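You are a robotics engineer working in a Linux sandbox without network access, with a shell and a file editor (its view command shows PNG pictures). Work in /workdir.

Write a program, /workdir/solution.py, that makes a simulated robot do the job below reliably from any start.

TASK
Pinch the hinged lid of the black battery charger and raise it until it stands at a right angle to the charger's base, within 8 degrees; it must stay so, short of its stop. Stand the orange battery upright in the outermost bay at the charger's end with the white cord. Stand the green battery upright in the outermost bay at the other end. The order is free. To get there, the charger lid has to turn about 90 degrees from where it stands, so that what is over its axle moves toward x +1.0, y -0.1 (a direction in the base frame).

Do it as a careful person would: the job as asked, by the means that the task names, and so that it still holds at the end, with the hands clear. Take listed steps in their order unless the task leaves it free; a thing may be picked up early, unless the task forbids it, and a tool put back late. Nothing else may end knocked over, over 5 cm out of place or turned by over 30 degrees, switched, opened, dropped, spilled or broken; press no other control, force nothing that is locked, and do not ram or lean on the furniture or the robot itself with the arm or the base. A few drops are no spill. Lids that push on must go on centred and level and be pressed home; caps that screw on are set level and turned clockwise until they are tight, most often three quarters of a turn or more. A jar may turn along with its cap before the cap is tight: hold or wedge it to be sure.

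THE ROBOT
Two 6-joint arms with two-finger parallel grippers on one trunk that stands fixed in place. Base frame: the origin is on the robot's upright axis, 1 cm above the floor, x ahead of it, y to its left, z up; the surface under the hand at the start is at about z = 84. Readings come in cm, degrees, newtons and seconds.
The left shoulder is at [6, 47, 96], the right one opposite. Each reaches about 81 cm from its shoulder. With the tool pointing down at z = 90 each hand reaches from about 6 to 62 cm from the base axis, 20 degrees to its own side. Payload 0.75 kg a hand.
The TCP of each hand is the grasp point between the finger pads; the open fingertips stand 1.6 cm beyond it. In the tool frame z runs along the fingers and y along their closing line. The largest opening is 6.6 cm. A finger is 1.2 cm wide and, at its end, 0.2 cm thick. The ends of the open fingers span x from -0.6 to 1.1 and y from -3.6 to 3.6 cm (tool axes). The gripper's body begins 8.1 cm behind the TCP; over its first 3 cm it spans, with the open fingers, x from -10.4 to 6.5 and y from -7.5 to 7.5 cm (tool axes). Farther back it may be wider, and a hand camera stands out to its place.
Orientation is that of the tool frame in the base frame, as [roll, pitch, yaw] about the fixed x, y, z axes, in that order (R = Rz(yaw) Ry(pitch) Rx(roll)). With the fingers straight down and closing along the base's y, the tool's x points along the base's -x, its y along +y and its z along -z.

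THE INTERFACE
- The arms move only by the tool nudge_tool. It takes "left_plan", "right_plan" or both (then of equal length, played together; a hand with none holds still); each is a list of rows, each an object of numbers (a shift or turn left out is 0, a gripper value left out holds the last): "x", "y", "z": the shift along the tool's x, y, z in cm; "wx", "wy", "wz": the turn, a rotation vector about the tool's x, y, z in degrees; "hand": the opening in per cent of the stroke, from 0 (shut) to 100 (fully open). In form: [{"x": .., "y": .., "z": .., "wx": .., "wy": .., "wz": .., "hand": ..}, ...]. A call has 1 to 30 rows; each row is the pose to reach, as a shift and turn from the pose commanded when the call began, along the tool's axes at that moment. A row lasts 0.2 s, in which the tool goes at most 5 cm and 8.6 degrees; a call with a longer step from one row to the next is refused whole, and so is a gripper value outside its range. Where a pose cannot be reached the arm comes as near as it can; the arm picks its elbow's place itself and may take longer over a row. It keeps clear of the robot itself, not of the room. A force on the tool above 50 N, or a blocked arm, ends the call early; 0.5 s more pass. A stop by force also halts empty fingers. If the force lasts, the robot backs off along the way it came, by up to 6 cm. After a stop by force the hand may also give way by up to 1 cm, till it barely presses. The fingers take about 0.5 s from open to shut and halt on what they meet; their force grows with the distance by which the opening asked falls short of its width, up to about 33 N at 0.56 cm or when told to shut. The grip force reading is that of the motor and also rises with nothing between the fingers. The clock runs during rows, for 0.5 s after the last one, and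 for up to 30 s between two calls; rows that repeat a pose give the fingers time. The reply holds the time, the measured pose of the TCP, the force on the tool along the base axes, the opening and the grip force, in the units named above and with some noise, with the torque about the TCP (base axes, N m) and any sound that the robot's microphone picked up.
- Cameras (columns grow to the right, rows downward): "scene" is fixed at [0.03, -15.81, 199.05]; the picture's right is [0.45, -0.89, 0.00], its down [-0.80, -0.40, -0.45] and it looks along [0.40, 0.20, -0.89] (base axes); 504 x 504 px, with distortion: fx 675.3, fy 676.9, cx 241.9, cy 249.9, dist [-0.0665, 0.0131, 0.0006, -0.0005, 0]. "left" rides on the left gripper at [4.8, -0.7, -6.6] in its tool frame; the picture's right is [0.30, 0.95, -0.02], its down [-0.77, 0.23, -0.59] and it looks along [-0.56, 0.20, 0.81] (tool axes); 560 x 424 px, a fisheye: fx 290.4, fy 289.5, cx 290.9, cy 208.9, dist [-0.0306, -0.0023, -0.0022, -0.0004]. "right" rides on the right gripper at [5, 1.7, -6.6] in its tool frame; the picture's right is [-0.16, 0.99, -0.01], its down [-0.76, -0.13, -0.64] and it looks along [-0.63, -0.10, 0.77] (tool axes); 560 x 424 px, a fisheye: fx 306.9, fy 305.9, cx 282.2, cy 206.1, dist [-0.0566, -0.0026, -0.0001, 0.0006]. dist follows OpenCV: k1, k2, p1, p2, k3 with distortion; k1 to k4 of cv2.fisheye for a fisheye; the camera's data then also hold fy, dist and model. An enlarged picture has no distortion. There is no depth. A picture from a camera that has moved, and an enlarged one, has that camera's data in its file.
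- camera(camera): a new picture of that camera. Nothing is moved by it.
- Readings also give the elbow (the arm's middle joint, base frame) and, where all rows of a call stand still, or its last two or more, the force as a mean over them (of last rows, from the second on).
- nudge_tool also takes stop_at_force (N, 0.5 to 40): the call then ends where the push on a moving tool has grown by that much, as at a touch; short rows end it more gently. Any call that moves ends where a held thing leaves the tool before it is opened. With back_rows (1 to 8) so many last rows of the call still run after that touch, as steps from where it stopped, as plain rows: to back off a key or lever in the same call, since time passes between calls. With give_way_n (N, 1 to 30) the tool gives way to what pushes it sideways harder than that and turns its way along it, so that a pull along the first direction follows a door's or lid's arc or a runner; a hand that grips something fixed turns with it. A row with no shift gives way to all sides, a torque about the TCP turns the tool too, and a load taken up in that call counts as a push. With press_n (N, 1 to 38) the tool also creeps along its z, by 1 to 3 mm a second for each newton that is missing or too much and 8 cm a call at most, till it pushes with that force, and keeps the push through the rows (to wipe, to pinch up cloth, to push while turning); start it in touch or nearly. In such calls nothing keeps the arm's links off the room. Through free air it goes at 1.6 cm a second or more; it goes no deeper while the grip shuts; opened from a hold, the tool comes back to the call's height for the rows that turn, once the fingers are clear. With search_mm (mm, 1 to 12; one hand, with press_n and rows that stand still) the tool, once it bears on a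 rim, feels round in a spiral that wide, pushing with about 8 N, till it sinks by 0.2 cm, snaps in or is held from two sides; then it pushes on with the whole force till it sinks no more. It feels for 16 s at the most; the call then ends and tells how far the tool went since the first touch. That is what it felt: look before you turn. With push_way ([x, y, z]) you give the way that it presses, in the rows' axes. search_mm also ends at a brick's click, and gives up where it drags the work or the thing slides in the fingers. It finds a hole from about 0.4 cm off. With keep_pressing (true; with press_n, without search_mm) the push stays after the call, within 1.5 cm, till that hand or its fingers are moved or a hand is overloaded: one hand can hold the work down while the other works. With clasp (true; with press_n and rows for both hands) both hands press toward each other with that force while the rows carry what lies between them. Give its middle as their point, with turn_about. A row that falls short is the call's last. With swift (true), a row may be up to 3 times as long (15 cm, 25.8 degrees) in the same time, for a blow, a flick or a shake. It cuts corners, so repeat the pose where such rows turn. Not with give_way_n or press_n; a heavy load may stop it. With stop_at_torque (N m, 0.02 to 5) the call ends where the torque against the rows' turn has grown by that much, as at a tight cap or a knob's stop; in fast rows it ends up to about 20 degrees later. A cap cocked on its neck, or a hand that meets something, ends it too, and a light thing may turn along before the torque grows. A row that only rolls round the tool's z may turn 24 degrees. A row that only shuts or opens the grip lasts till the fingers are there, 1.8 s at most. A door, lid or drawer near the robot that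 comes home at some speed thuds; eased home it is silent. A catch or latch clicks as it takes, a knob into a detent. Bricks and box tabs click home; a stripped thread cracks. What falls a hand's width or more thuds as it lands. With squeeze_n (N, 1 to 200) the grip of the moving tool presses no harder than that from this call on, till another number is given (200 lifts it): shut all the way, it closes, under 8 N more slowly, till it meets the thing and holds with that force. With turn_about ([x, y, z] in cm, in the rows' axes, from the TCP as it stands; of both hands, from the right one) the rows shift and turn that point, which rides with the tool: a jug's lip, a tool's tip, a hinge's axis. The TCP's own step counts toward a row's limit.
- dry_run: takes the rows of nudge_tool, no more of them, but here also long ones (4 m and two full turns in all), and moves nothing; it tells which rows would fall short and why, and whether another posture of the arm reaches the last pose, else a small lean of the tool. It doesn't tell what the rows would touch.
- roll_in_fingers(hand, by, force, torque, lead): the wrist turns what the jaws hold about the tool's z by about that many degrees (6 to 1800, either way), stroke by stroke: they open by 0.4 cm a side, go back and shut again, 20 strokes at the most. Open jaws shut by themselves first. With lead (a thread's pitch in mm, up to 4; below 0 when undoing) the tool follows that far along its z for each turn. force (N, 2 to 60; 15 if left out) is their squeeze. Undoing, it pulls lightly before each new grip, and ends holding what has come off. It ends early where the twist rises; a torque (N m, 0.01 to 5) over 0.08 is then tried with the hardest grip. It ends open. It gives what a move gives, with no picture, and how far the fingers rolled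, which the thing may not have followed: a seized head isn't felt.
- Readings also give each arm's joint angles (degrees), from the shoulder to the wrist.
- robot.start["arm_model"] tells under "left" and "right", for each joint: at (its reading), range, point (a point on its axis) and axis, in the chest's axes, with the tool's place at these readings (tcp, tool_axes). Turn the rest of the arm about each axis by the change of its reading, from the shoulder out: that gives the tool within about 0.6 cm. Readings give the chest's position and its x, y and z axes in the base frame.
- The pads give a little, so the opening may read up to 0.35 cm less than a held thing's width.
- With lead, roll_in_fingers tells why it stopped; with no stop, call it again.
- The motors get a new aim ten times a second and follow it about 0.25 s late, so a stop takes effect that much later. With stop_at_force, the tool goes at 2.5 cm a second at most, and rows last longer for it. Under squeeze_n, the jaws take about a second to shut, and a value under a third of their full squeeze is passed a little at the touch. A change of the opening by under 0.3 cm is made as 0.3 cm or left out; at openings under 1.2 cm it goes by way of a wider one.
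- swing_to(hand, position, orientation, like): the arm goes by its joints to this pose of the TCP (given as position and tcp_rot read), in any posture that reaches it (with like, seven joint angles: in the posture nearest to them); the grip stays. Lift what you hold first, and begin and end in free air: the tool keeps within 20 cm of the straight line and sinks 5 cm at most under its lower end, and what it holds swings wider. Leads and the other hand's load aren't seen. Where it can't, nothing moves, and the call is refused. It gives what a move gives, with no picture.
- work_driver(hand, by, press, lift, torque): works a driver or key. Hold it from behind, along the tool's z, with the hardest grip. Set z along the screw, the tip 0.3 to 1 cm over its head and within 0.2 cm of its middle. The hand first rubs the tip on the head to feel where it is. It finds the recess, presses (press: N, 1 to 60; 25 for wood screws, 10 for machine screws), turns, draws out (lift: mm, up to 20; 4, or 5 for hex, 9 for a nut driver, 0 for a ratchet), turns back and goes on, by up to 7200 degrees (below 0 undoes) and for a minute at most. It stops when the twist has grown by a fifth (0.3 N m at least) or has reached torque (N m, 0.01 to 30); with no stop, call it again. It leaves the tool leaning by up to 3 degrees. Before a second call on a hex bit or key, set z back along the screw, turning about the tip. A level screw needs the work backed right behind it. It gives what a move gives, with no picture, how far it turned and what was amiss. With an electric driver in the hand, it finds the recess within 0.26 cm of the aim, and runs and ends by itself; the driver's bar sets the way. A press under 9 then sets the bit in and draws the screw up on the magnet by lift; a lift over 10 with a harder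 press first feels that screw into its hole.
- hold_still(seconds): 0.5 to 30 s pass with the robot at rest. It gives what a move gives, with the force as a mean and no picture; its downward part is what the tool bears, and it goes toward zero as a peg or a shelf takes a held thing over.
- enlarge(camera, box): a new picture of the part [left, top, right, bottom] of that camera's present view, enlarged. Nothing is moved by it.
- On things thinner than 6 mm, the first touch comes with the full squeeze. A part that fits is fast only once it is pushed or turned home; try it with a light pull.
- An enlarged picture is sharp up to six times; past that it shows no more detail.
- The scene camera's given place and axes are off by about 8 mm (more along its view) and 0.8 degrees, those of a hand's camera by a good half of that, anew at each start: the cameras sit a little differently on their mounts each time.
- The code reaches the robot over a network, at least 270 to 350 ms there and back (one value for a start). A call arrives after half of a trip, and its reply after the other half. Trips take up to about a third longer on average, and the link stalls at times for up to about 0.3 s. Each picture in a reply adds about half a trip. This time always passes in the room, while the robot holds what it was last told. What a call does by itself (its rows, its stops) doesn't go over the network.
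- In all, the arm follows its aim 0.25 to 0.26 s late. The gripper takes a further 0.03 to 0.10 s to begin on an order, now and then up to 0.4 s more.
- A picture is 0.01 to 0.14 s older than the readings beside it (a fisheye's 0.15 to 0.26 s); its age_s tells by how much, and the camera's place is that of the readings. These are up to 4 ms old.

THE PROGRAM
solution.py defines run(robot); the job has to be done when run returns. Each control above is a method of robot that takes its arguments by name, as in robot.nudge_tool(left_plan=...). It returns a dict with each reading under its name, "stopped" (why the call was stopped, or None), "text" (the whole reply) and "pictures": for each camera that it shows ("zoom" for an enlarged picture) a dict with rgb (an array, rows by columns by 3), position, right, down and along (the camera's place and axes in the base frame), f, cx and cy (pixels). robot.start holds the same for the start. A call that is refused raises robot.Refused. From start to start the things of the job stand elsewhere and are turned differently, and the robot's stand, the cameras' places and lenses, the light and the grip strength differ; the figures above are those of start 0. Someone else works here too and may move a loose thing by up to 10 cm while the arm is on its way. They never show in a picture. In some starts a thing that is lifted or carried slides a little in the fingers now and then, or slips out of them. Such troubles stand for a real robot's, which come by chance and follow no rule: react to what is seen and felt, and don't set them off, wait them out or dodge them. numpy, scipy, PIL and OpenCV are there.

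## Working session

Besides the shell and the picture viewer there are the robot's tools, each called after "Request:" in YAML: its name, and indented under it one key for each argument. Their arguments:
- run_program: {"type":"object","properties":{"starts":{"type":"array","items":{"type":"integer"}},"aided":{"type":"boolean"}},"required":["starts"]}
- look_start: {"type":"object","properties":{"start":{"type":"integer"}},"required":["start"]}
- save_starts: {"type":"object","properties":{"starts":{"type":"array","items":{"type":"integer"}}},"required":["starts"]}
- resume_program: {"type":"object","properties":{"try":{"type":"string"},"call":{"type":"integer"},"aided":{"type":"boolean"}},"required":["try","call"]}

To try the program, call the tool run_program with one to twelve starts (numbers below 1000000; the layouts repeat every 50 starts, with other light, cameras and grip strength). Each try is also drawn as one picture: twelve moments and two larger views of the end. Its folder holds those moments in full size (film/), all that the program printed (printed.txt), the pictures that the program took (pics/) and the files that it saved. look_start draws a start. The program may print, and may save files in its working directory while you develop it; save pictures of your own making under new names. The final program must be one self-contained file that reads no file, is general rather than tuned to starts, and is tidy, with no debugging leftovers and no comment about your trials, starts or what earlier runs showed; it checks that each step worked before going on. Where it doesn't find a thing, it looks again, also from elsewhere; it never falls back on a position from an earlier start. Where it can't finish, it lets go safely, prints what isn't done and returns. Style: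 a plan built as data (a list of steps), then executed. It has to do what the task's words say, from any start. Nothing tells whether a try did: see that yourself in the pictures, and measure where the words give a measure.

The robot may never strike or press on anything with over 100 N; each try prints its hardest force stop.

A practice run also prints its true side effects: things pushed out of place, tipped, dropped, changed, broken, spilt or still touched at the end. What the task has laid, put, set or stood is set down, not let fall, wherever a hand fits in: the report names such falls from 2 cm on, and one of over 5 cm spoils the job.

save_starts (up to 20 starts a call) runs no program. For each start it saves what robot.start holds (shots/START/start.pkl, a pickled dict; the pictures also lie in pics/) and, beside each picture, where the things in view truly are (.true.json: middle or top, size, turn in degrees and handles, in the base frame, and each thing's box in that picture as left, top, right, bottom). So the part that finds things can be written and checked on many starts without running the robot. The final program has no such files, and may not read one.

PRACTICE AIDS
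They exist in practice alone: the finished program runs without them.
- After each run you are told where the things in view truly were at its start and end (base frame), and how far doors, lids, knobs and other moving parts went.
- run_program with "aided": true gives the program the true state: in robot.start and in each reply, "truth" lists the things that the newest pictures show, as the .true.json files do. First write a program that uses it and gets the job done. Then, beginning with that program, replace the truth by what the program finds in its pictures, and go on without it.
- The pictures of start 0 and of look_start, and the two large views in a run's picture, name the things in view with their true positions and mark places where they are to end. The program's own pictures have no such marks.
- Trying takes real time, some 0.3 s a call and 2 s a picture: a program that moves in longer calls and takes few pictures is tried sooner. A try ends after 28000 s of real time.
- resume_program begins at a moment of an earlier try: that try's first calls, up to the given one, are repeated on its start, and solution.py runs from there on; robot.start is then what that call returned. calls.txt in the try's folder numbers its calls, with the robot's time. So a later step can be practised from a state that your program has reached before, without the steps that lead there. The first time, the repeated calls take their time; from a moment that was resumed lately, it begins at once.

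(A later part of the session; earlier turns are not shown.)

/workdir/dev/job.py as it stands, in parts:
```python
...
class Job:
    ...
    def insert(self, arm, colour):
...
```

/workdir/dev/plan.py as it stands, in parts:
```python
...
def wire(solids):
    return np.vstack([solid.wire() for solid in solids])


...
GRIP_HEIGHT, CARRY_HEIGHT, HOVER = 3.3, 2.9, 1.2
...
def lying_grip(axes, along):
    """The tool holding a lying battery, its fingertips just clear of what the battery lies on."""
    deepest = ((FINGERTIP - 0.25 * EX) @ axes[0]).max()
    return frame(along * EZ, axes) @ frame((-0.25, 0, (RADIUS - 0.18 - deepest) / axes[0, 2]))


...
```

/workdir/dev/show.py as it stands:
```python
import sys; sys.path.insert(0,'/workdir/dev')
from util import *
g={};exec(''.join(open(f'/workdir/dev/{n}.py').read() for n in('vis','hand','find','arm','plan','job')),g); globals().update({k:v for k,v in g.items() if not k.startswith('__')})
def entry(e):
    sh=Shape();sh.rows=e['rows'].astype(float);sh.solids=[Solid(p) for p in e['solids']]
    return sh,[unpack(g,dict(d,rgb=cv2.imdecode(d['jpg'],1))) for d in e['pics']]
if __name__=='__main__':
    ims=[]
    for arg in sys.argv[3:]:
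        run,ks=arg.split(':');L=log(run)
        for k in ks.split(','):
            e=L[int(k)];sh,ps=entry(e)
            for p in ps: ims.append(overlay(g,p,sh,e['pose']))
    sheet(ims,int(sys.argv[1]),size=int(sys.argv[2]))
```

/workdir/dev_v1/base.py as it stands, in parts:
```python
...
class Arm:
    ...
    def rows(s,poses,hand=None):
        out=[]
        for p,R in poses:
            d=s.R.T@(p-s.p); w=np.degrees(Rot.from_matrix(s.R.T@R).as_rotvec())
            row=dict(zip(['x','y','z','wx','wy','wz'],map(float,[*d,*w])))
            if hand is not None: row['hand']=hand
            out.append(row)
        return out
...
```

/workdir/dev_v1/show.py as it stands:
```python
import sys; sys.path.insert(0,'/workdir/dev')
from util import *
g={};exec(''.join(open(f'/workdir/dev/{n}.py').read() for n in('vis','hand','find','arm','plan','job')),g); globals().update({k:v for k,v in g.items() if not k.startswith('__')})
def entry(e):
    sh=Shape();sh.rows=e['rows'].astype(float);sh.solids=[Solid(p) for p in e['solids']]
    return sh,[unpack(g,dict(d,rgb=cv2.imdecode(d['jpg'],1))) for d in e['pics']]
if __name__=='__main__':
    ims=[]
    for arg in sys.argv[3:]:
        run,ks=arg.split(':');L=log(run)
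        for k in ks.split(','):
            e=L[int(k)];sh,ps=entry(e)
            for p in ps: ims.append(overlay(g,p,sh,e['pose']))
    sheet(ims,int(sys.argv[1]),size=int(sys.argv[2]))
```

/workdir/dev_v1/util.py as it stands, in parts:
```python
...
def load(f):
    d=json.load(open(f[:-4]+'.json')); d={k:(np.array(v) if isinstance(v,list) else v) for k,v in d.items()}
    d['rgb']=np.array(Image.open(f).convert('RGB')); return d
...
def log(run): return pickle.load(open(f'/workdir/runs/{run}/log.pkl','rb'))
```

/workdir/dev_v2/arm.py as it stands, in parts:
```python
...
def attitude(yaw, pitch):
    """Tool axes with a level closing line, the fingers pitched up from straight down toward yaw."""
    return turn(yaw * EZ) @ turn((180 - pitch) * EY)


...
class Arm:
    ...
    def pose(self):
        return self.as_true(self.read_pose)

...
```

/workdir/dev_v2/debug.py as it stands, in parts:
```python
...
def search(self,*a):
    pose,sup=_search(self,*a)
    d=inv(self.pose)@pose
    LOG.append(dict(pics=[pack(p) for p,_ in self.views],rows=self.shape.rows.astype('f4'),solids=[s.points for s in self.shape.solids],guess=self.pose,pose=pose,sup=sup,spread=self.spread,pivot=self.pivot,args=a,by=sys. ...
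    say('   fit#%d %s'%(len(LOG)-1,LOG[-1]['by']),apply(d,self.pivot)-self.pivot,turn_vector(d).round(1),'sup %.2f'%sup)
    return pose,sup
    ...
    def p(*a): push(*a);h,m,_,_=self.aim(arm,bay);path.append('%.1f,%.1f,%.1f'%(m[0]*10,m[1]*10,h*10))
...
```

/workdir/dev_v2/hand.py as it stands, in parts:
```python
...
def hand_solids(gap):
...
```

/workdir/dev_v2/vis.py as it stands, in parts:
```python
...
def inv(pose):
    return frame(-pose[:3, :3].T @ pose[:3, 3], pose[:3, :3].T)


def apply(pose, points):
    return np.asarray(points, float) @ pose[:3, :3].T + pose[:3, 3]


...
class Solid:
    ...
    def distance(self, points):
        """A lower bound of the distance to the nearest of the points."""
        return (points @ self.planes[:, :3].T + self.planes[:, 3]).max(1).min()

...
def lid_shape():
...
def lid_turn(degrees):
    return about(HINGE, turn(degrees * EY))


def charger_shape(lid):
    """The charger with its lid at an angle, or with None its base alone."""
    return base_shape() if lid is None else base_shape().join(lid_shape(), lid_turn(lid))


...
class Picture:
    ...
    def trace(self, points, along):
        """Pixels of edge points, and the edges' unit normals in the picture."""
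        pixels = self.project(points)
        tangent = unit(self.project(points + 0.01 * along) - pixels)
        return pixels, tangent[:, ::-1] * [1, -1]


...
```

```bash
cd /workdir && head -3 dev/faults.py; sed -n 34,125p runs/017_start33/trace.txt | cut -c1-200
```

```text
TABLE={668.6: [('at_orange', (-5.0, -3, 0.8), (-30, 0, 0))], 655.4: [('at_green', (-5.0, 3, 0.8), (30, 0, 0))], 551.9: [('at_orange', (-2.3, -3, 4.0), (-25, 0, 0))], 644.9: [('at_green', (-7.5, 3, 0.8), (0, 25, 0))], 580.3: [('at_orange', (0.4, -3, 4.4), (-15, 10, 0))]}

   fit#24 fit_charger [1.01 0.56 1.16] [ 2.8 -1.8 -1.9] sup 0.54
  sight right [-0.34 -0.27 -0.59] [ 2.4  1.9 -3.3]
   fit#25 fit_charger [ 1.15 -0.76  0.05] [-0.2 -1.2 -2.6] sup 0.57
  sight right [-1.07  0.38 -0.58] [-0.4  2.  -3.8]
   fit#26 fit_charger [-0.81  1.25 -0.05] [  0.2   0.7 -13.1] sup 0.72
  sight left [-2.96 -4.86 -0.08] [ -5.1  -0.7 -11.8]
   fit#27 fit_charger [-3.67 -4.32 -0.08] [-5.   8.  -5.4] sup 0.55
  sight left [-0.77 -1.96  0.  ] [  2.2  -8.7 -10.2]
   fit#28 fit_charger [-1.18  0.26 -0.22] [1.5 1.  0. ] sup 0.56
  sight left [ 0.28 -2.19  0.13] [  3.5  -7.6 -10.5]
   fit#29 fit_charger [5.75 0.18 3.01] [-9.9 -1.4 -5.8] sup 0.75
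   fit#30 fit_charger [-0.21 -0.01  0.11] [-0.6  4.9  1.4] sup 0.27
   fit#31 fit_charger [-0.38  3.16 -2.38] [1.3 4.3 1.1] sup 0.34
   fit#32 fit_charger [-0.41  0.91 -0.57] [0.6 5.7 0.1] sup 0.31
   fit#33 fit_charger [ 0.27  0.08 -0.41] [-0.9  0.1  3.3] sup 0.49
   fit#34 fit_charger [ 1.09  2.06 -0.74] [1.1 0.7 0.4] sup 0.62
  sight left [-1.71 -0.97  0.25] [ 0.5 -1.2  0.3]
   fit#35 fit_charger [-0.51  2.23 -1.16] [1.8 3.8 0.9] sup 0.57
  sight right [-1.61 -0.75  0.58] [ 3.9 -1.7 -0.9]
   fit#36 fit_charger [-0.07  0.07  0.1 ] [0.1 0.  0.1] sup 0.67
  sight left [ 0.05 -0.13 -0.31] [ 0.6 -1.3  0.4]
   fit#37 fit_charger [-0.11 -0.09  0.15] [-0.5  0.5 -0.3] sup 0.55
  sight right [-0.01 -0.04 -0.26] [ 3.8 -2.4 -1. ]
   fit#38 survey [ 0.01 -0.09  0.11] [ 3.4  0.2 -0. ] sup 0.15
   fit#39 survey [-0.03  0.01 -0.24] [-0.5 -1.1  0. ] sup 0.19
   fit#40 survey [-0.04  0.01 -0.25] [-0.8 -1.  -0. ] sup 0.20
   fit#41 survey [-0.01  0.08  0.65] [-2.8  0.1  0. ] sup 0.22
SURVEY t 123.4 [51.46  5.07 84.58] yaw -21.6 lid 65.1 cord -1 [0.47 0.18]
   fit#42 batteries_in [ 0.02 -0.01 -0.04] [ 0.2 -1.1  0. ] sup 0.65
  cand 0.78 orange [-13.14 -11.2   -0.04] [0. 0. 1.] tint 0.82
   fit#43 batteries_in [ 0.04 -0.07 -0.08] [ 1.9 -0.5  0. ] sup 0.30
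   fit#44 batteries_in [-0.44  0.06 -0.85] [ 2.8  0.5 -0. ] sup 0.30
   fit#45 batteries_in [-0.16  0.11 -0.55] [-1.3 -0.6  0. ] sup 0.19
   fit#46 batteries_in [-0.11 -0.03  0.5 ] [-1.4  1.5  0. ] sup 0.23
   fit#47 batteries_in [0.02 0.26 0.41] [1.1 0.2 0. ] sup 0.10
FOUND t 135.6 orange [-13.14 -11.2   -0.04] [0. 0. 1.]
   fit#48 batteries_in [ 0.01 -0.02 -0.12] [-0.2 -0.8  0. ] sup 0.64
  cand 0.78 green [-14.53   5.38  -0.12] [0. 0. 1.] tint 0.56
   fit#49 batteries_in [ 0.13 -0.02  0.03] [-0.2 -2.1  0. ] sup 0.30
   fit#50 batteries_in [ 0.13  0.01 -0.07] [-1.5  1.3 -0. ] sup 0.43
  cand 0.55 green [-15.25   6.71   0.57] [ 0.13 -0.99  0.  ] tint 0.55
   fit#51 batteries_in [-0.51  0.82 -0.14] [1.4 1.4 0. ] sup 0.09
   fit#52 batteries_in [-0.25 -0.13  0.42] [ 0.7  0.8 -0. ] sup 0.14
   fit#53 batteries_in [ 0.06  0.41 -0.28] [-1.6  0.3  0. ] sup 0.10
FOUND t 138.6 green [-14.53   5.38  -0.12] [0. 0. 1.]
   fit#54 fit_charger [0.49 1.11 1.17] [ 3.3 -1.2 -1.2] sup 0.56
  sight right [-0.19 -0.51 -0.71] [ 3.3  1.2 -2. ]
   fit#55 fit_charger [ 0.83 -0.45  0.28] [ 0.6 -0.2 -2.4] sup 0.57
  sight right [-0.61 -0.   -0.92] [ 1.5  1.9 -3.6]
   fit#56 fit_charger [-0.    0.03 -0.02] [0.  0.1 0. ] sup 0.68
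  sight left [ 0.03 -0.14 -0.31] [ 0.6 -1.4  0.4]
   fit#57 fit_charger [ 0.15  0.66 -0.51] [ 1.7 -1.4  1.6] sup 0.61
  sight left [ 0.26 -0.43  0.13] [-0.7  0.9 -0.2]
   fit#58 fit_charger [ 0.04 -0.08  0.1 ] [ 0.1 -0.  -0. ] sup 0.62
  sight left [ 0.27 -0.31  0.02] [-0.6  1.  -0.3]
   fit#59 fit_charger [ 0.16  1.04 -0.66] [2.1 1.2 1. ] sup 0.65
  sight left [-0.02 -0.19 -0.23] [ 0.5 -1.3  0.2]
   fit#60 fit_charger [-2.8  -0.05 -2.03] [-2.2  3.5  3.2] sup 0.59
  sight right [-0.07 -0.19 -0.35] [ 3.4 -2.3 -1.1]
   fit#61 survey [ 0.   -0.09  0.21] [ 3.4  0.4 -0. ] sup 0.22
   fit#62 survey [ 0.01 -0.01 -0.34] [-0.  -0.2 -0. ] sup 0.17
   fit#63 survey [-0.06  0.03 -0.24] [-1.1 -1.2  0. ] sup 0.19
   fit#64 survey [-0.01 -0.02 -0.29] [ 0.3 -0.6 -0. ] sup 0.21
SURVEY t 205.6 [51.51  5.28 84.88] yaw -21.5 lid 90.2 cord -1 [0.46 0.18]
   fit#65 batteries_in [ 0.02 -0.02 -0.05] [ 0.7 -1.3  0. ] sup 0.65
  cand 0.79 orange [-13.15 -11.19  -0.05] [0. 0. 1.] tint 0.81
   fit#66 batteries_in [-0.26 -0.1   0.6 ] [ 1.5  2.  -0. ] sup 0.31
   fit#67 batteries_in [-0.53  0.08 -0.84] [ 1.5  2.  -0. ] sup 0.30
   fit#68 batteries_in [-0.16  0.1  -0.55] [-0.6 -0.8  0. ] sup 0.20
   fit#69 batteries_in [-0.15 -0.25  0.51] [-1.7 -0.2 -0. ] sup 0.22
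   fit#70 batteries_in [-0.01  0.26  0.46] [1.2 0.4 0. ] sup 0.10
FOUND t 214.2 orange [-13.15 -11.19  -0.05] [0. 0. 1.]
PLAN left cost 1.42 1.44 True [ 0.26 -0.43 -0.87] [-6.3 -3.6  4.2] [0. 0. 1.]
   fit#71 fit_battery [ 0.26 -1.04 -0.41] [0.7 0.2 0. ] sup 0.66
   fit#72 fit_battery [ 0.39 -1.22 -0.68] [ 0.9  0.7 -0. ] sup 0.67
   fit#73 fit_battery [-0.14  0.22  0.1 ] [1.7 0.  0. ] sup 0.72
   fit#74 fit_battery [-0.14  0.22  0.09] [1.8 0.1 0. ] sup 0.72
   fit#75 fit_battery [-0.05  0.12  0.09] [1.4 0.8 0. ] sup 0.73
   fit#76 fit_battery [-0.07  0.14  0.11] [1.3 0.8 0. ] sup 0.74
PICKED left 1.26 [-59.  40.  77.   1.  35.  -2.] [-0.06  0.73  0.28]
   fit#77 fit_charger [-0.24  0.57  0.39] [-0.2 -1.3 -0.3] sup 0.74
  sight left [0.05 0.01 0.01] [ 0.6  0.  -0.3]
   fit#78 fit_charger [1.18 0.9  1.56] [ 3.4 -0.4 -2. ] sup 0.56
  sight right [-0.43 -0.05 -0.43] [ 2.8  1.  -3.3]
   fit#79 fit_battery [-0.14  0.31  0.38] [-0.5 -1.7  0. ] sup 0.64
   fit#80 fit_battery [-0.14  0.32  0.39] [-0.4 -1.6  0. ] sup 0.65
TROUBLE t 248.3 the two cameras disagree on the orange battery
   fit#81 fit_charger [-0.26  0.34 -0.59] [0.6 1.2 0.4] sup 0.65
  sight left [-0.01  0.04  0.07] [ 0.5 -1.3  0.2]
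   fit#82 fit_charger [-1.83 -0.57 -1.67] [-2.4  2.5  2.2] sup 0.60
  sight right [-0.04  0.07 -0.06] [ 3.5 -2.5 -1.3]
   fit#83 survey [ 0.   -0.08  0.3 ] [ 3.   0.6 -0. ] sup 0.23
```

View /workdir/runs/017_start33/film.png

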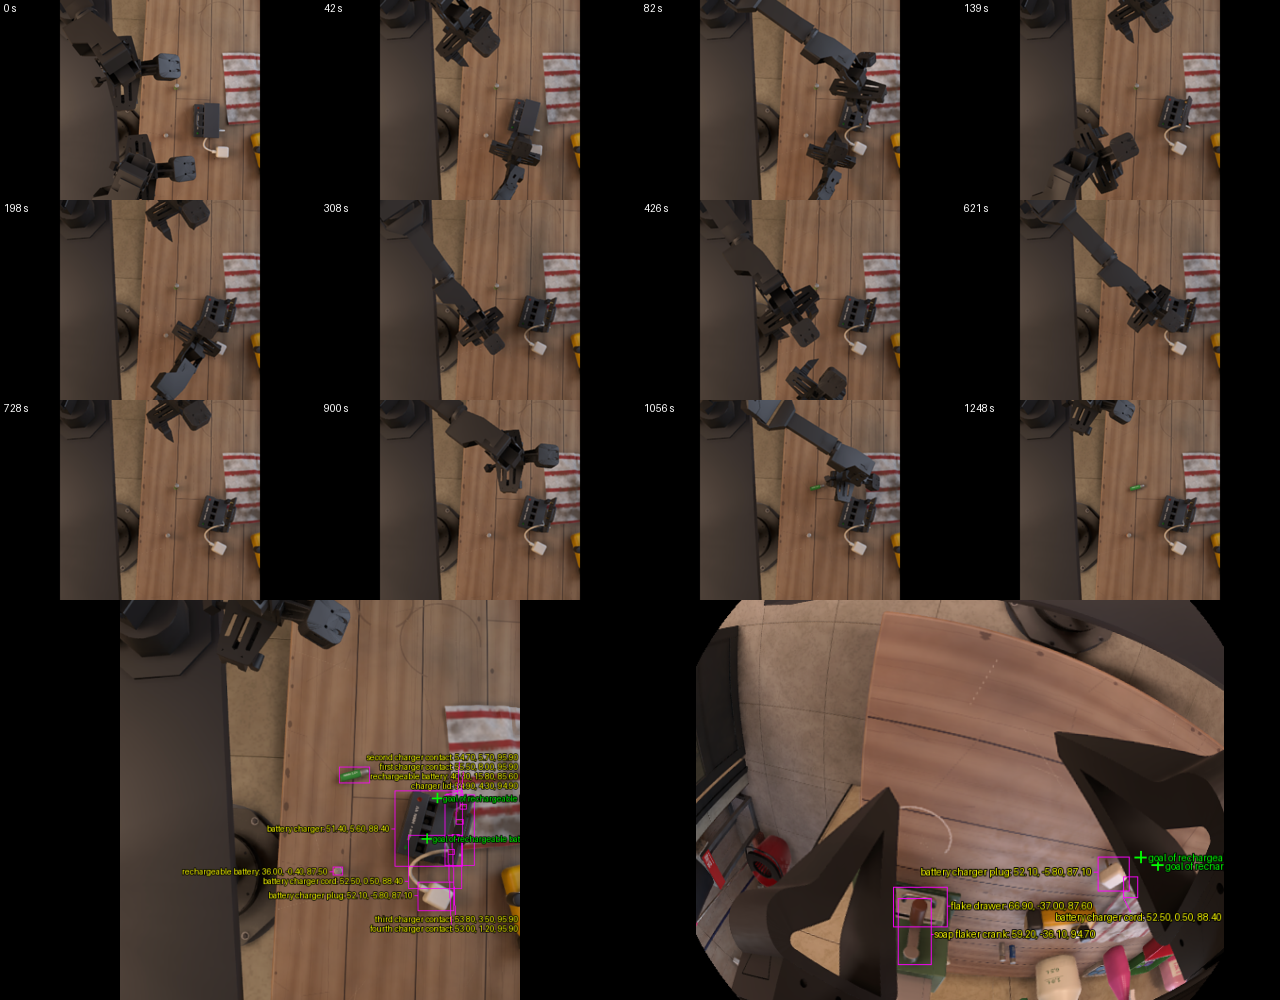

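```bash
cd /workdir && python3 dev/show.py 3 440 017_start33:25,26,27,78,79 && grep -n "" runs/017_start33/calls.txt | sed -n 14,48p | cut -c1-260
```

```text
14:14 23.3 s enlarge
15:15 25.4 s nudge_tool
16:16 25.7 s camera
17:17 26.2 s enlarge
18:18 28.8 s nudge_tool
19:19 31.3 s nudge_tool
20:20 31.6 s enlarge
21:21 36.7 s nudge_tool
22:22 37.0 s enlarge
23:23 40.4 s nudge_tool
24:24 42.5 s nudge_tool
25:25 43.5 s nudge_tool
26:26 44.8 s nudge_tool
27:27 45.8 s nudge_tool
28:28 46.9 s nudge_tool
29:29 48.4 s nudge_tool
30:30 50.7 s nudge_tool
31:31 51.0 s enlarge
32:32 57.1 s nudge_tool
33:33 57.4 s enlarge
34:34 61.5 s nudge_tool
35:35 61.9 s enlarge
36:36 64.4 s nudge_tool
37:37 65.4 s nudge_tool
38:38 66.5 s nudge_tool
39:39 67.8 s nudge_tool
40:40 70.2 s nudge_tool
41:41 73.6 s nudge_tool
42:42 76.3 s nudge_tool
43:43 79.0 s nudge_tool
44:44 81.7 s nudge_tool
45:45 84.4 s nudge_tool
46:46 86.9 s nudge_tool
47:47 88.9 s nudge_tool
48:48 95.5 s nudge_tool
```

View /workdir/pics/a.png

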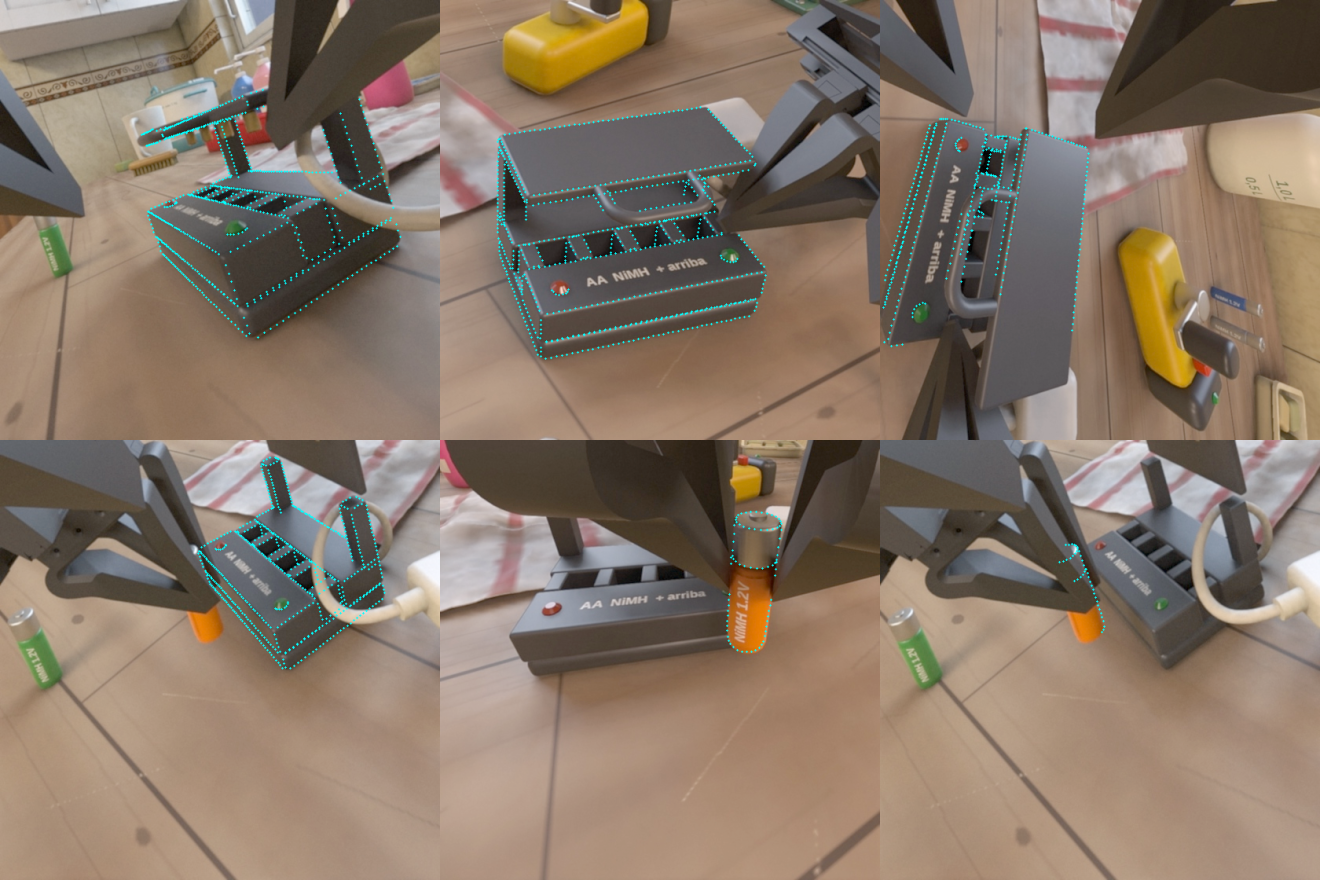

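```bash
cd /workdir && cat dev/util.py; ls shots | wc -l; python3 - <<'E'
import json,glob,numpy as np
d=json.load(open(glob.glob('shots/33/pics/*scene.true.json')[0]))
for t in (d if isinstance(d,list) else d['things']):
    if 'charger' in t['name']: print(t)
E
for r in runs/016_start* runs/017_start* runs/013_start*; do python3 - $r <<'E'
import sys,re
T=open(sys.argv[1]+'/trace.txt').read().split('\n')
s=[i for i,l in enumerate(T) if l.startswith('SURVEY')]
f=[i for i,l in enumerate(T) if l.startswith('FOUND')][1]
L=[(T[i-1],T[i]) for i in range(f,s[1]) if T[i].startswith('  sight')]
cord=re.search(r'cord (-?1)',T[s[0]]).group(1)
print(sys.argv[1][5:],'holder',L[0][1].split()[1],'cord',cord,'SAME' if (cord=='1')==(L[0][1].split()[1]=='left') else '    ',L[2][0].split('fit_charger')[1], T[s[0]][13:45],T[s[1]].split('lid')[1][:6])
E
done
```

```text
import json,pickle,numpy as np,cv2
from PIL import Image
np.set_printoptions(precision=2, suppress=True, linewidth=170)
def load(f):
    d=json.load(open(f[:-4]+'.json')); d={k:(np.array(v) if isinstance(v,list) else v) for k,v in d.items()}
    d['rgb']=np.array(Image.open(f).convert('RGB')); return d
def start(s): return pickle.load(open(f'/workdir/shots/{s}/start.pkl','rb'))
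def bright(rgb,g=.65): return (255*(rgb/255)**g).astype(np.uint8)
def dots(im,uv,col=(0,255,255),r=1):
    for u,v in uv: cv2.circle(im,(int(round(u)),int(round(v))),r,col,-1)
    return im
def sheet(ims,cols,out='/workdir/pics/a.png',size=None,flip=True):
    if flip: ims=[i[::-1,::-1] for i in ims]
    if size: ims=[cv2.resize(i,None,fx=size/i.shape[1],fy=size/i.shape[1],interpolation=cv2.INTER_AREA) for i in ims]
    h=max(i.shape[0] for i in ims);w=max(i.shape[1] for i in ims);rows=(len(ims)+cols-1)//cols
    m=np.zeros((h*rows,w*cols,3),np.uint8)
    for k,i in enumerate(ims): m[(k//cols)*h:(k//cols)*h+i.shape[0],(k%cols)*w:(k%cols)*w+i.shape[1]]=i
    Image.fromarray(m).save(out)
def lib():
    g={}
    exec(open('/workdir/solution.py').read(),g); return g
def unpack(g,d):
    p=g['Picture'](d); p.blockers=[(g['Solid'](a),m) for a,m in d.get('blockers',[])]; return p
def overlay(g,p,shape,pose,im=None,col=(0,255,255)):
    im=bright(p.rgb).copy() if im is None else im
    rel=g['inv'](p.pose)@pose
    pt,_,_=g['visible_outline'](p,shape,rel)
    return dots(im,p.project(g['apply'](rel,pt)),col)
def log(run): return pickle.load(open(f'/workdir/runs/{run}/log.pkl','rb'))
60
{'name': 'charger lid', 'centre': [49.4, 3.3, 92.1], 'handles': [[45.1, 3.8, 92.1]], 'moves': 'turns', 'axis': [0.12, 0.99, 0.0], 'pivot': [52.2, 3.0, 92.1], 'now': -0.0, 'shut_open': [0.0, 100.0], 'box': [342, 259, 402, 349]}
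{'name': 'first charger bay', 'top': [48.9, 7.0, 86.1], 'size': [1.6, 1.6], 'yaw': -97.0}
{'name': 'fourth charger bay', 'top': [48.0, -0.1, 86.1], 'size': [1.6, 1.6], 'yaw': -97.0}
{'name': 'battery charger cord', 'centre': [51.0, -1.5, 88.2], 'corners': [[54.6, -0.2, 87.2], [52.3, 3.0, 86.1], [47.1, -4.2, 88.5], [50.1, -6.8, 88.1]], 'top_z': 90.6, 'box': [360, 323, 416, 383]}
{'name': 'battery charger', 'centre': [48.4, 3.4, 88.4], 'size': [11.0, 7.5, 6.8], 'yaw': -97.0, 'tilt': 0, 'foot_top_z': [84.9, 91.8], 'box': [333, 262, 363, 346]}
{'name': 'battery charger plug', 'centre': [53.1, -7.2, 87.1], 'size': [3.6, 4.0, 4.3], 'yaw': -97.0, 'tilt': 2, 'foot_top_z': [84.9, 89.3], 'box': [382, 368, 425, 399]}
016_start12 holder right cord -1 SAME  [0.67 1.28 0.18] [-0.1 -0.1 -2.1] sup 0.71  [45.28  3.94 85.  ] yaw -1.4 li  90.3 
016_start13 holder right cord -1 SAME  [-0.06  0.05 -0.02] [ 0.1  0.4 -0.3] sup 0.69  [49.29  3.61 85.  ] yaw -4.8 li  90.0 
016_start16 holder left cord -1       [0.19 0.07 0.  ] [ 0.1 -0.1 -0.9] sup 0.66  [45.38  6.78 85.  ] yaw 1.5 lid  90.5 
016_start18 holder left cord -1       [0.01 0.17 0.05] [0.3 0.9 0. ] sup 0.65  [44.88  7.68 85.  ] yaw 3.8 lid  90.4 
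016_start19 holder right cord -1 SAME  [0.32 1.12 0.05] [ 0.1  0.1 -4.5] sup 0.68  [45.89  3.84 85.  ] yaw -4.5 li  90.0 
016_start20 holder left cord -1       [ 0.36 -0.82 -0.02] [-0.1 -0.2 -0.7] sup 0.64  [45.    5.32 85.  ] yaw -2.7 li  90.3 
016_start22 holder left cord -1       [ 0.17 -0.36  0.09] [ 0.  -0.   1.3] sup 0.62  [45.    3.01 85.  ] yaw -4.2 li  90.0 
016_start24 holder right cord -1 SAME  [0.07 0.55 0.  ] [ 0.   0.2 -1.1] sup 0.71  [44.39  5.51 85.  ] yaw -2.0 li  90.1 
016_start25 holder left cord -1       [0.12 0.07 0.12] [ 0.2 -0.4 -0.6] sup 0.63  [44.65 -0.36 85.  ] yaw -0.2 li  91.0 
016_start26 holder left cord -1       [0.02 0.05 0.01] [0.1 0.4 0.1] sup 0.62  [43.87 -0.02 85.  ] yaw -2.5 li  91.1 
016_start27 holder left cord -1       [-0.27 -0.74  0.11] [ 0.1 -0.1  7. ] sup 0.61  [49.67  1.78 85.  ] yaw 6.7 lid  88.3 
016_start28 holder left cord -1       [0.12 0.14 0.04] [ 0. -0. -1.] sup 0.65  [45.82  3.5  85.  ] yaw 4.5 lid  90.1 
017_start29 holder left cord -1       [0.04 0.22 0.01] [ 0.2  0.  -0.9] sup 0.65  [46.74  3.81 84.  ] yaw -1.9 li  90.3 
017_start30 holder right cord -1 SAME  [-0.02  0.14 -0.07] [0.1 0.2 0.2] sup 0.64  [48.7  11.19 85.62] yaw 4.5 lid  90.0 
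017_start31 holder left cord -1       [ 0.1   0.07 -0.01] [-0.  -0.  -0.4] sup 0.63  [50.3   5.89 85.27] yaw 5.8 lid  90.3 
017_start32 holder left cord -1       [-0.    0.09 -0.01] [ 0.1  0.6 -0.6] sup 0.61  [47.84  6.7  85.8 ] yaw -2.9 li  90.0 
017_start33 holder right cord -1 SAME  [-0.81  1.25 -0.05] [  0.2   0.7 -13.1] sup 0.72  [48.52  3.17 84.96] yaw -7.4 li  65.1 
017_start34 holder left cord -1       [0.14 0.07 0.01] [ 0.  -0.2 -0.4] sup 0.68  [48.41  4.23 84.11] yaw -1.4 li  90.4 
017_start35 holder right cord -1 SAME  [ 0.2   0.19 -0.05] [-0.   0.   0.2] sup 0.70  [52.27  2.24 84.93] yaw -6.4 li  90.4 
017_start36 holder left cord -1       [ 2.64 -1.69  0.88] [-1.5 -2.8 -2.6] sup 0.60  [44.09  4.39 84.52] yaw 2.9 lid  91.2 
017_start37 holder left cord -1       [ 0.12  0.1  -0.02] [ 0.2 -0.1 -0.3] sup 0.64  [45.2   5.85 84.6 ] yaw 3.3 lid  90.3 
017_start38 holder left cord -1       [ 0.41 -0.22  0.27] [ 0.1 -0.3  1. ] sup 0.63  [47.76  7.23 84.55] yaw -2.7 li  89.8 
017_start39 holder left cord -1       [0.16 0.17 0.32] [ 0.1 -0.4 -0. ] sup 0.62  [48.81  2.4  84.47] yaw 4.5 lid  89.5 
013_start14 holder left cord -1       [ 0.11 -0.47 -0.09] [-0.3 -0.   0.8] sup 0.62  [41.87  4.24 85.  ] yaw -2.8 li  90.2 
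013_start15 holder right cord -1 SAME  [0.08 0.1  0.01] [0.  0.  0.1] sup 0.72  [41.62  2.7  85.  ] yaw -0.1 li  90.5 
013_start17 holder right cord -1 SAME  [ 0.12 -0.06  0.01] [-0.1 -0.   0.6] sup 0.72  [48.74 -4.25 85.  ] yaw -4.1 li  90.2 
013_start20 holder left cord -1       [ 0.49 -0.63 -0.01] [-0.  -0.3 -1.6] sup 0.65  [45.    5.32 85.  ] yaw -2.7 li  90.8 
013_start23 holder left cord -1       [0.13 0.1  0.07] [0.1 0.5 0. ] sup 0.64  [52.29 -4.22 85.  ] yaw -5.2 li  90.4 
013_start3 holder left cord -1       [ 0.06  0.1  -0.06] [ 0.1  0.  -0.7] sup 0.62  [42.75  7.28 85.  ] yaw 1.9 lid  90.9 
```

```bash
cd /workdir && python3 - <<'E'
import json,glob,numpy as np
np.set_printoptions(precision=1,suppress=True,linewidth=200)
for s in list(range(0,40,3)):
    d=json.load(open(glob.glob(f'shots/{s}/pics/*scene.true.json')[0]))
    T={t['name']:t for t in (d if isinstance(d,list) else d['things'])}
    if 'battery charger' not in T or 'battery charger cord' not in T: continue
    c=T['battery charger'];a=np.radians(c['yaw']+90);R=np.array([[np.cos(a),-np.sin(a),0],[np.sin(a),np.cos(a),0],[0,0,1]])
    o=np.array(c['centre']);o[2]=c['foot_top_z'][0]
    f=lambda p:(np.array(p)-o)@R
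    k=T['battery charger cord'];p=T.get('battery charger plug')
    print(s,c['yaw'],f(k['centre']),f(k['corners']).round(1).tolist() if 'corners' in k else k,round(k['top_z']-o[2],1),p and f(p['centre']),p and p['size'])
E
python3 dev/show.py 4 330 016_start12:25,26 016_start19:24,25,26 016_start27:24,25,26,27 017_start36:24,25,26,27 2>&1 | tail -1; for s in 016_start12 016_start19 016_start27 017_start36; do grep -A9 "FOUND.*green" runs/$s/trace.txt | head -10 | cut -c1-120; done
```

```text
0 -96.0 [ 3.1 -4.7  3.3] [[6.5, -2.9, 2.3], [3.8, -0.0, 1.2], [-0.4, -7.8, 3.6], [2.9, -10.0, 3.2]] 5.7 [  6.  -10.    2.2] [3.6, 4.0, 4.3]
3 -88.0 [ 3.  -4.7  3.3] [[6.5, -3.0, 2.3], [3.8, -0.0, 1.2], [-0.5, -7.8, 3.6], [2.8, -10.0, 3.2]] 5.7 [  5.8 -10.1   2.2] [3.6, 4.0, 4.3]
6 -89.0 [ 3.1 -4.7  3.3] [[6.6, -2.9, 2.3], [3.9, 0.0, 1.2], [-0.3, -7.7, 3.6], [2.8, -10.0, 3.1]] 5.6 [  5.9 -10.    2.1] [3.6, 4.0, 4.3]
9 -96.0 [ 3.1 -4.7  3.3] [[6.5, -2.9, 2.3], [3.9, 0.0, 1.2], [-0.4, -7.7, 3.6], [2.8, -10.0, 3.2]] 5.7 [  5.8 -10.1   2.2] [3.6, 4.0, 4.3]
12 -91.0 [ 3.1 -4.6  3.2] [[6.6, -2.9, 2.2], [3.9, -0.0, 1.2], [-0.4, -7.7, 3.5], [2.8, -10.0, 3.1]] 5.6 [  5.9 -10.    2.1] [3.6, 4.0, 4.3]
15 -90.0 [ 3.1 -4.6  3.3] [[6.6, -2.9, 2.3], [3.9, 0.0, 1.3], [-0.3, -7.7, 3.6], [2.9, -10.0, 3.2]] 5.7 [  5.9 -10.    2.2] [3.6, 4.0, 4.3]
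18 -86.0 [ 3.1 -4.6  3.2] [[6.6, -2.9, 2.2], [3.9, 0.0, 1.2], [-0.3, -7.8, 3.5], [2.9, -10.0, 3.1]] 5.6 [  5.9 -10.    2.1] [3.6, 4.0, 4.3]
21 -86.0 [ 3.1 -4.6  3.3] [[6.6, -2.9, 2.3], [3.9, 0.0, 1.2], [-0.3, -7.7, 3.6], [2.9, -9.9, 3.1]] 5.6 [  5.9 -10.    2.1] [3.6, 4.0, 4.3]
24 -92.0 [ 3.1 -4.6  3.3] [[6.5, -2.9, 2.3], [3.9, 0.0, 1.2], [-0.4, -7.7, 3.6], [2.9, -10.0, 3.1]] 5.6 [  5.9 -10.    2.1] [3.6, 4.0, 4.3]
27 -84.0 [ 3.1 -4.7  3.3] [[6.5, -2.9, 2.3], [3.8, 0.0, 1.2], [-0.3, -7.8, 3.6], [2.9, -10.0, 3.1]] 5.6 [  5.9 -10.    2.1] [3.6, 4.0, 4.3]
30 -85.0 [ 3.1 -4.7  3.3] [[6.6, -2.9, 2.3], [3.8, -0.0, 1.2], [-0.4, -7.7, 3.6], [2.8, -10.0, 3.2]] 5.7 [  5.8 -10.    2.1] [3.6, 4.0, 4.3]
33 -97.0 [ 3.2 -4.5  3.3] [[6.6, -2.8, 2.3], [3.9, 0.1, 1.2], [-0.4, -7.7, 3.6], [2.9, -9.9, 3.2]] 5.7 [ 6.  -9.9  2.2] [3.6, 4.0, 4.3]
36 -88.0 [ 3.1 -4.7  3.3] [[6.6, -2.9, 2.3], [3.9, -0.0, 1.2], [-0.3, -7.8, 3.6], [3.0, -10.0, 3.2]] 5.7 [  6.  -10.    2.1] [3.6, 4.0, 4.3]
39 -85.0 [ 3.1 -4.6  2.7] [[6.4, -2.9, 2.3], [3.8, 0.1, 1.2], [0.0, -7.7, 2.2], [3.5, -9.5, 2.3]] 5.2 [ 6.6 -9.1  2.1] [3.6, 4.0, 4.3]
FOUND t 25.4 green [-5.74 10.13 -0.13] [0. 0. 1.]
   fit#21 fit_charger [ 1.62 -0.64  0.45] [-0.4 -3.4 -3. ] sup 0.60
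  sight right [ 0.86  0.34 -0.19] [-0.9  3.3 -1.9]
   fit#22 fit_charger [ 1.14 -0.44 -1.08] [-3.5 -0.7 -4.4] sup 0.63
  sight right [0.24 0.13 0.57] [-5.4  0.1 -2.9]
   fit#23 fit_charger [0.67 1.28 0.18] [-0.1 -0.1 -2.1] sup 0.71
  sight left [-0.78 -0.85  0.62] [0.3 0.7 0.1]
   fit#24 fit_charger [-1.3  -1.18  0.08] [-1.7 -0.5 -1.9] sup 0.76
  sight left [ 0.47 -0.14  0.72] [ 0.1 -1.8 -0.6]
   fit#25 fit_charger [-0.18 -0.09  0.01] [-0.1  0.2 -0.2] sup 0.76
FOUND t 27.4 green [-18.34   7.95  -0.12] [0. 0. 1.]
   fit#26 fit_charger [ 0.95 -0.41  0.36] [ 0.  -2.  -1.8] sup 0.63
  sight right [ 0.6  -1.67  0.13] [-0.6  1.8 -2.8]
   fit#27 fit_charger [ 0.71 -0.18 -0.74] [-2.5 -0.7 -4.8] sup 0.67
  sight right [ 0.45 -2.01  0.64] [-5.4 -0.4 -4.4]
   fit#28 fit_charger [0.32 1.12 0.05] [ 0.1  0.1 -4.5] sup 0.68
  sight left [-1.48 -3.45  0.44] [-3.5  0.3 -2.1]
   fit#29 fit_charger [-2.31 -1.4  -0.4 ] [-2.9  5.4 -3.2] sup 0.54
  sight left [-0.19 -2.9   0.54] [ 1.9 -4.  -1.1]
   fit#30 fit_charger [-0.09  0.    0.06] [ 0.4 -0.2  0.2] sup 0.62
FOUND t 27.4 green [-7.88 20.48 -0.1 ] [0. 0. 1.]
   fit#27 fit_charger [-0.33  0.94 -0.76] [ 2.2 -0.6  0.2] sup 0.67
  sight left [ 0.14 -1.   -0.01] [2.3 1.  0.6]
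   fit#28 fit_charger [-0.73  0.53 -1.02] [ 3.2  1.2 -1. ] sup 0.72
  sight left [ 0.71 -1.28  0.63] [ 1.3 -2.4  0.2]
   fit#29 fit_charger [-0.27 -0.74  0.11] [ 0.1 -0.1  7. ] sup 0.61
  sight right [-2.24  0.96 -0.53] [ 2.4 -0.   6.2]
   fit#30 fit_charger [-2.9   2.21 -0.8 ] [2.5 5.1 4.9] sup 0.52
  sight right [-0.5  -0.34  0.18] [-2.8 -5.1  4.8]
   fit#31 fit_charger [-0.61 -0.05 -0.  ] [-1.8  0.4 -0.5] sup 0.56
FOUND t 36.4 green [-12.13  17.25  -0.28] [0. 0. 1.]
   fit#21 fit_charger [0.32 0.32 0.04] [ 0.1 -0.3  1.4] sup 0.60
  sight left [ 0.02 -0.32 -0.66] [-1.2  1.1  0.7]
   fit#22 fit_charger [0.95 0.62 0.09] [ 0.2 -1.   2.1] sup 0.63
  sight left [-0.62 -0.81 -0.71] [1.1 1.1 1. ]
   fit#23 fit_charger [ 2.64 -1.69  0.88] [-1.5 -2.8 -2.6] sup 0.60
  sight right [-0.96  0.42  0.22] [-2.9 -4.9  0.1]
   fit#24 fit_charger [-0.35 -1.32 -1.46] [-7.5  2.5 -3.7] sup 0.56
  sight right [-0.82  0.06  1.01] [-5.7  3.4 -0.4]
   fit#25 fit_charger [ 0.14 -0.39  0.32] [-0.4 -0.5 -0.2] sup 0.61
```

```bash
cd /workdir && sed -n 392,452p runs/017_start33/trace.txt | grep -v -E "survey|batteries_in|fit_charger" | cut -c1-200; python3 dev/show.py 3 440 017_start33:$(sed -n 394,425p runs/017_start33/trace.txt | grep fit_battery | sed 's/.*fit#\([0-9]*\).*/\1/' | awk 'NR%2==1' | paste -sd,)
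```

```text
FOUND t 889.4 green [-11.24   7.68   0.68] [0.97 0.25 0.  ]
PLAN left cost 0.54 1.44 False [0.94 0.   0.34] [-12.33   8.3    0.72] [-0.36  0.93  0.  ]
   fit#269 fit_battery [ 0.38 -0.08  0.6 ] [ 0.3 -6.3 -0. ] sup 0.65
   fit#270 fit_battery [ 0.47 -0.07  0.71] [ 0.1 -8.  -0. ] sup 0.67
   fit#271 fit_battery [ 0.3   0.1  -0.57] [ 1.4 -2.5  0. ] sup 0.14
   fit#272 fit_battery [-0.94 -1.    0.64] [-2.3 -2.6 -0. ] sup 0.08
TROUBLE t 905.9 the green battery is not where it was
  sight left [-0.03  0.    0.27] [ 0.3 -1.4  0.2]
  sight right [ 0.03 -0.06 -0.16] [ 3.8 -2.6 -1.5]
SURVEY t 923.5 [51.57  5.28 85.06] yaw -21.5 lid 89.3 cord -1 [0.46 0.18]
  cand 0.81 green [-12.59   7.36   0.79] [-0.99  0.13  0.  ] tint 0.69
  cand 0.83 green [-16.17   6.45   0.73] [ 0.99 -0.12  0.  ] tint 0.64
FOUND t 932.2 green [-16.17   6.45   0.73] [0.97 0.25 0.  ]
PLAN left cost 0.28 1.44 True [ 0.91  0.   -0.42] [-6.3  3.6  4.2] [-0. -0.  1.]
   fit#285 fit_battery [ 1.04 -0.06 -0.21] [-1.   2.9  0. ] sup 0.63
   fit#286 fit_battery [ 1.05 -0.03 -0.22] [-1.7  3.3  0. ] sup 0.62
   fit#287 fit_battery [-0.27  0.2  -0.08] [-0.6  2.9  0. ] sup 0.67
   fit#288 fit_battery [-0.62  0.13  0.01] [ 0.4 -0.5 -0. ] sup 0.62
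   fit#289 fit_battery [-0.12 -0.04 -0.06] [0.5 2.3 0. ] sup 0.70
   fit#290 fit_battery [-0.15 -0.04 -0.05] [0.6 2.  0. ] sup 0.70
TROUBLE t 958.7 the fingers missed the green battery
  sight left [0.05 0.03 0.11] [ 0.4 -1.5  0.4]
  sight right [-0.05 -0.02 -0.16] [ 3.8 -2.6 -1.1]
SURVEY t 974.6 [51.59  5.31 85.09] yaw -21.4 lid 89.2 cord -1 [0.46 0.18]
  cand 0.73 green [-12.78   7.12   0.72] [-0.99  0.13  0.  ] tint 0.69
  cand 0.81 green [-16.39   6.26   0.75] [ 0.99 -0.12  0.  ] tint 0.64
FOUND t 982.1 green [-16.39   6.26   0.75] [0.97 0.25 0.  ]
PLAN left cost 0.28 1.44 True [ 0.91  0.   -0.42] [-6.3  3.6  4.2] [-0.  0.  1.]
   fit#301 fit_battery [ 1.19  0.2  -0.04] [-1.7  2.8  0. ] sup 0.62
   fit#302 fit_battery [ 1.24  0.21 -0.06] [-2.   3.3  0. ] sup 0.62
   fit#303 fit_battery [-0.3   0.17 -0.13] [-0.1  1.5  0. ] sup 0.67
   fit#304 fit_battery [-0.31  0.18 -0.13] [-0.2  1.5  0. ] sup 0.67
   fit#305 fit_battery [-0.09  0.01  0.02] [0.2 1.8 0. ] sup 0.69
   fit#306 fit_battery [-0.12  0.01  0.03] [0.2 1.4 0. ] sup 0.69
TROUBLE t 1007.3 the fingers missed the green battery
  sight left [0.   0.01 0.22] [ 0.4 -1.4  0.2]
```

View /workdir/pics/a.png

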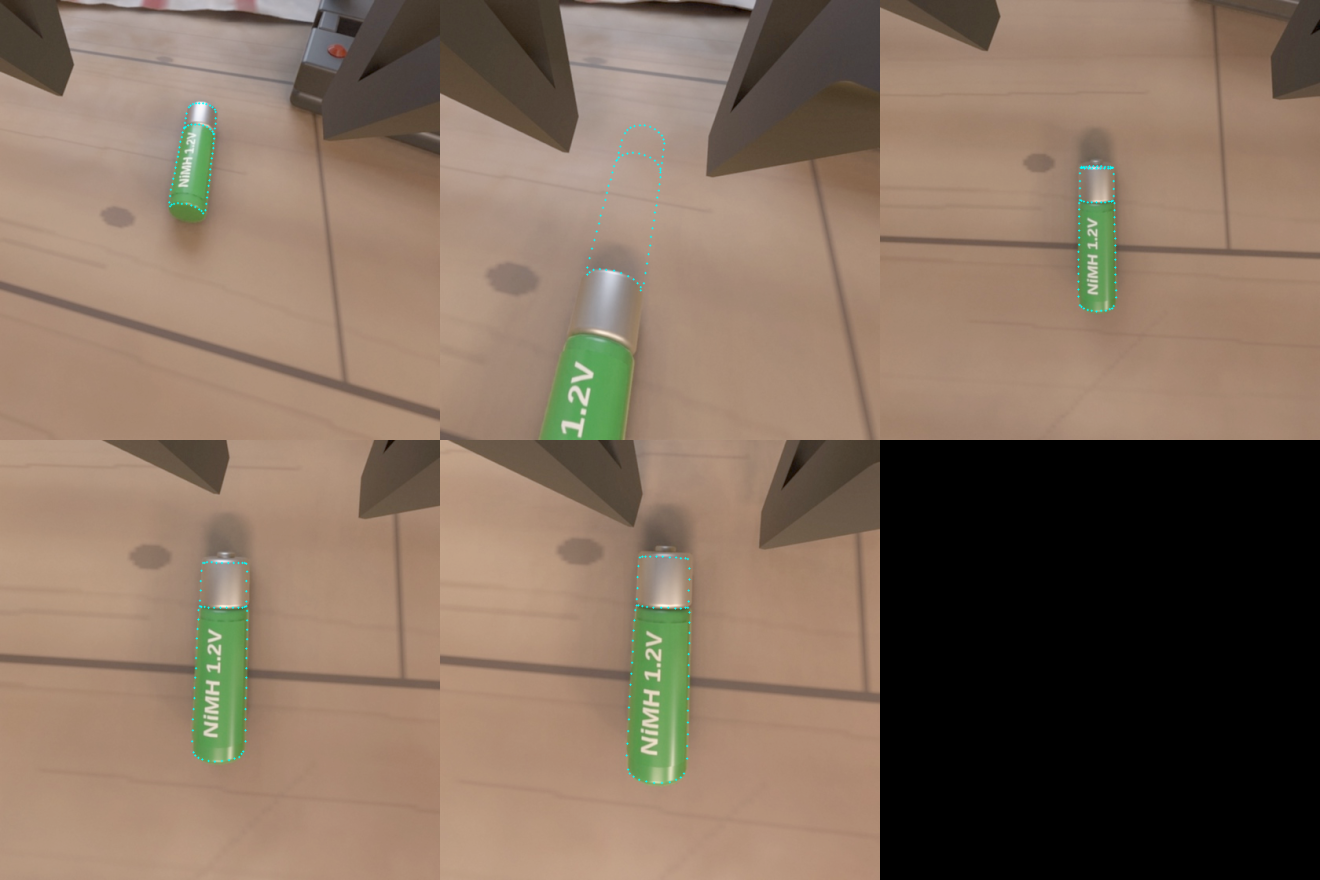

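```bash
cd /workdir && ls runs/017_start33/film; python3 - <<'E'
import sys; sys.path.insert(0,'dev')
from show import *
L=log('017_start33')
e=[x for x in L[:285] if x.get('arm')=='left'][-1];M=e['mount'];C=e['charger']
for k in (285,287,289,301,303,305):
    sh,ps=entry(L[k]);tool=ps[0].pose@inv(M)
    print(k,(inv(C)@tool)[:3,3],(inv(C)@tool)[:3,2],(inv(C)@tool)[:3,0],(inv(L[k]['pose'])@tool)[:3,3])
    T=inv(C)@tool
    pts=np.vstack([wire(charger_shape(90).solids),apply(lid_turn(90),lid_shape().rows[:,:3])])
    print([round(s.distance(apply(inv(T),pts)),1) for s in hand_solids(3)])
print(lying_grip(attitude(0,65),GRIP_HEIGHT))
E
grep -A16 " 932\.[0-9] s" runs/017_start33/calls.txt | head -20
```

```text
00_0s.png
01_42s.png
02_82s.png
03_139s.png
04_198s.png
05_308s.png
06_426s.png
07_621s.png
08_728s.png
09_900s.png
10_1056s.png
11_1248s.png
285 [-7.16  7.82  9.72] [-0.28 -0.1  -0.95] [-0.95 -0.08  0.29] [-10.38  -0.99   8.74]
[np.float64(5.9), np.float64(5.0), np.float64(6.6), np.float64(5.7), np.float64(5.4), np.float64(2.9), np.float64(5.2)]
287 [-8.54  6.82  6.02] [-0.26 -0.12 -0.96] [-0.96 -0.09  0.28] [-5.28 -1.89  7.25]
[np.float64(4.9), np.float64(4.7), np.float64(6.0), np.float64(6.0), np.float64(5.7), np.float64(0.4), np.float64(5.4)]
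289 [-9.51  7.3   2.95] [-0.29 -0.11 -0.95] [-0.95 -0.11  0.31] [-2.29 -0.89  6.61]
[np.float64(4.3), np.float64(3.6), np.float64(5.0), np.float64(3.8), np.float64(5.1), np.float64(1.1), np.float64(5.3)]
301 [-7.57  7.88  9.03] [-0.31 -0.1  -0.95] [-0.94 -0.09  0.32] [-9.77 -1.06  8.49]
[np.float64(5.9), np.float64(4.4), np.float64(6.9), np.float64(5.5), np.float64(5.1), np.float64(1.8), np.float64(4.8)]
303 [-9.1   7.59  4.27] [-0.33 -0.11 -0.94] [-0.93 -0.13  0.34] [-3.36 -0.89  7.42]
[np.float64(4.5), np.float64(3.8), np.float64(5.2), np.float64(4.4), np.float64(4.4), np.float64(1.4), np.float64(4.7)]
305 [-10.02   7.47   2.88] [-0.31 -0.11 -0.94] [-0.94 -0.13  0.33] [-2.17 -0.57  6.38]
[np.float64(4.6), np.float64(3.7), np.float64(5.4), np.float64(3.8), np.float64(5.0), np.float64(1.4), np.float64(5.3)]
[[-0.42  0.    0.91 -0.97]
 [ 0.    1.    0.    0.  ]
 [-0.91  0.   -0.42  4.03]
 [ 0.    0.    0.    1.  ]]
477 932.2 s nudge_tool
478 932.5 s camera
479 933.1 s enlarge
480 936.8 s nudge_tool
481 939.6 s nudge_tool
482 942.0 s nudge_tool
483 942.4 s enlarge
484 946.1 s nudge_tool
485 946.5 s enlarge
486 950.6 s nudge_tool
487 951.0 s enlarge
488 954.5 s nudge_tool
489 957.0 s nudge_tool
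490 958.7 s nudge_tool
491 960.1 s nudge_tool
492 962.8 s nudge_tool
493 965.0 s nudge_tool
494 967.6 s swing_to
```

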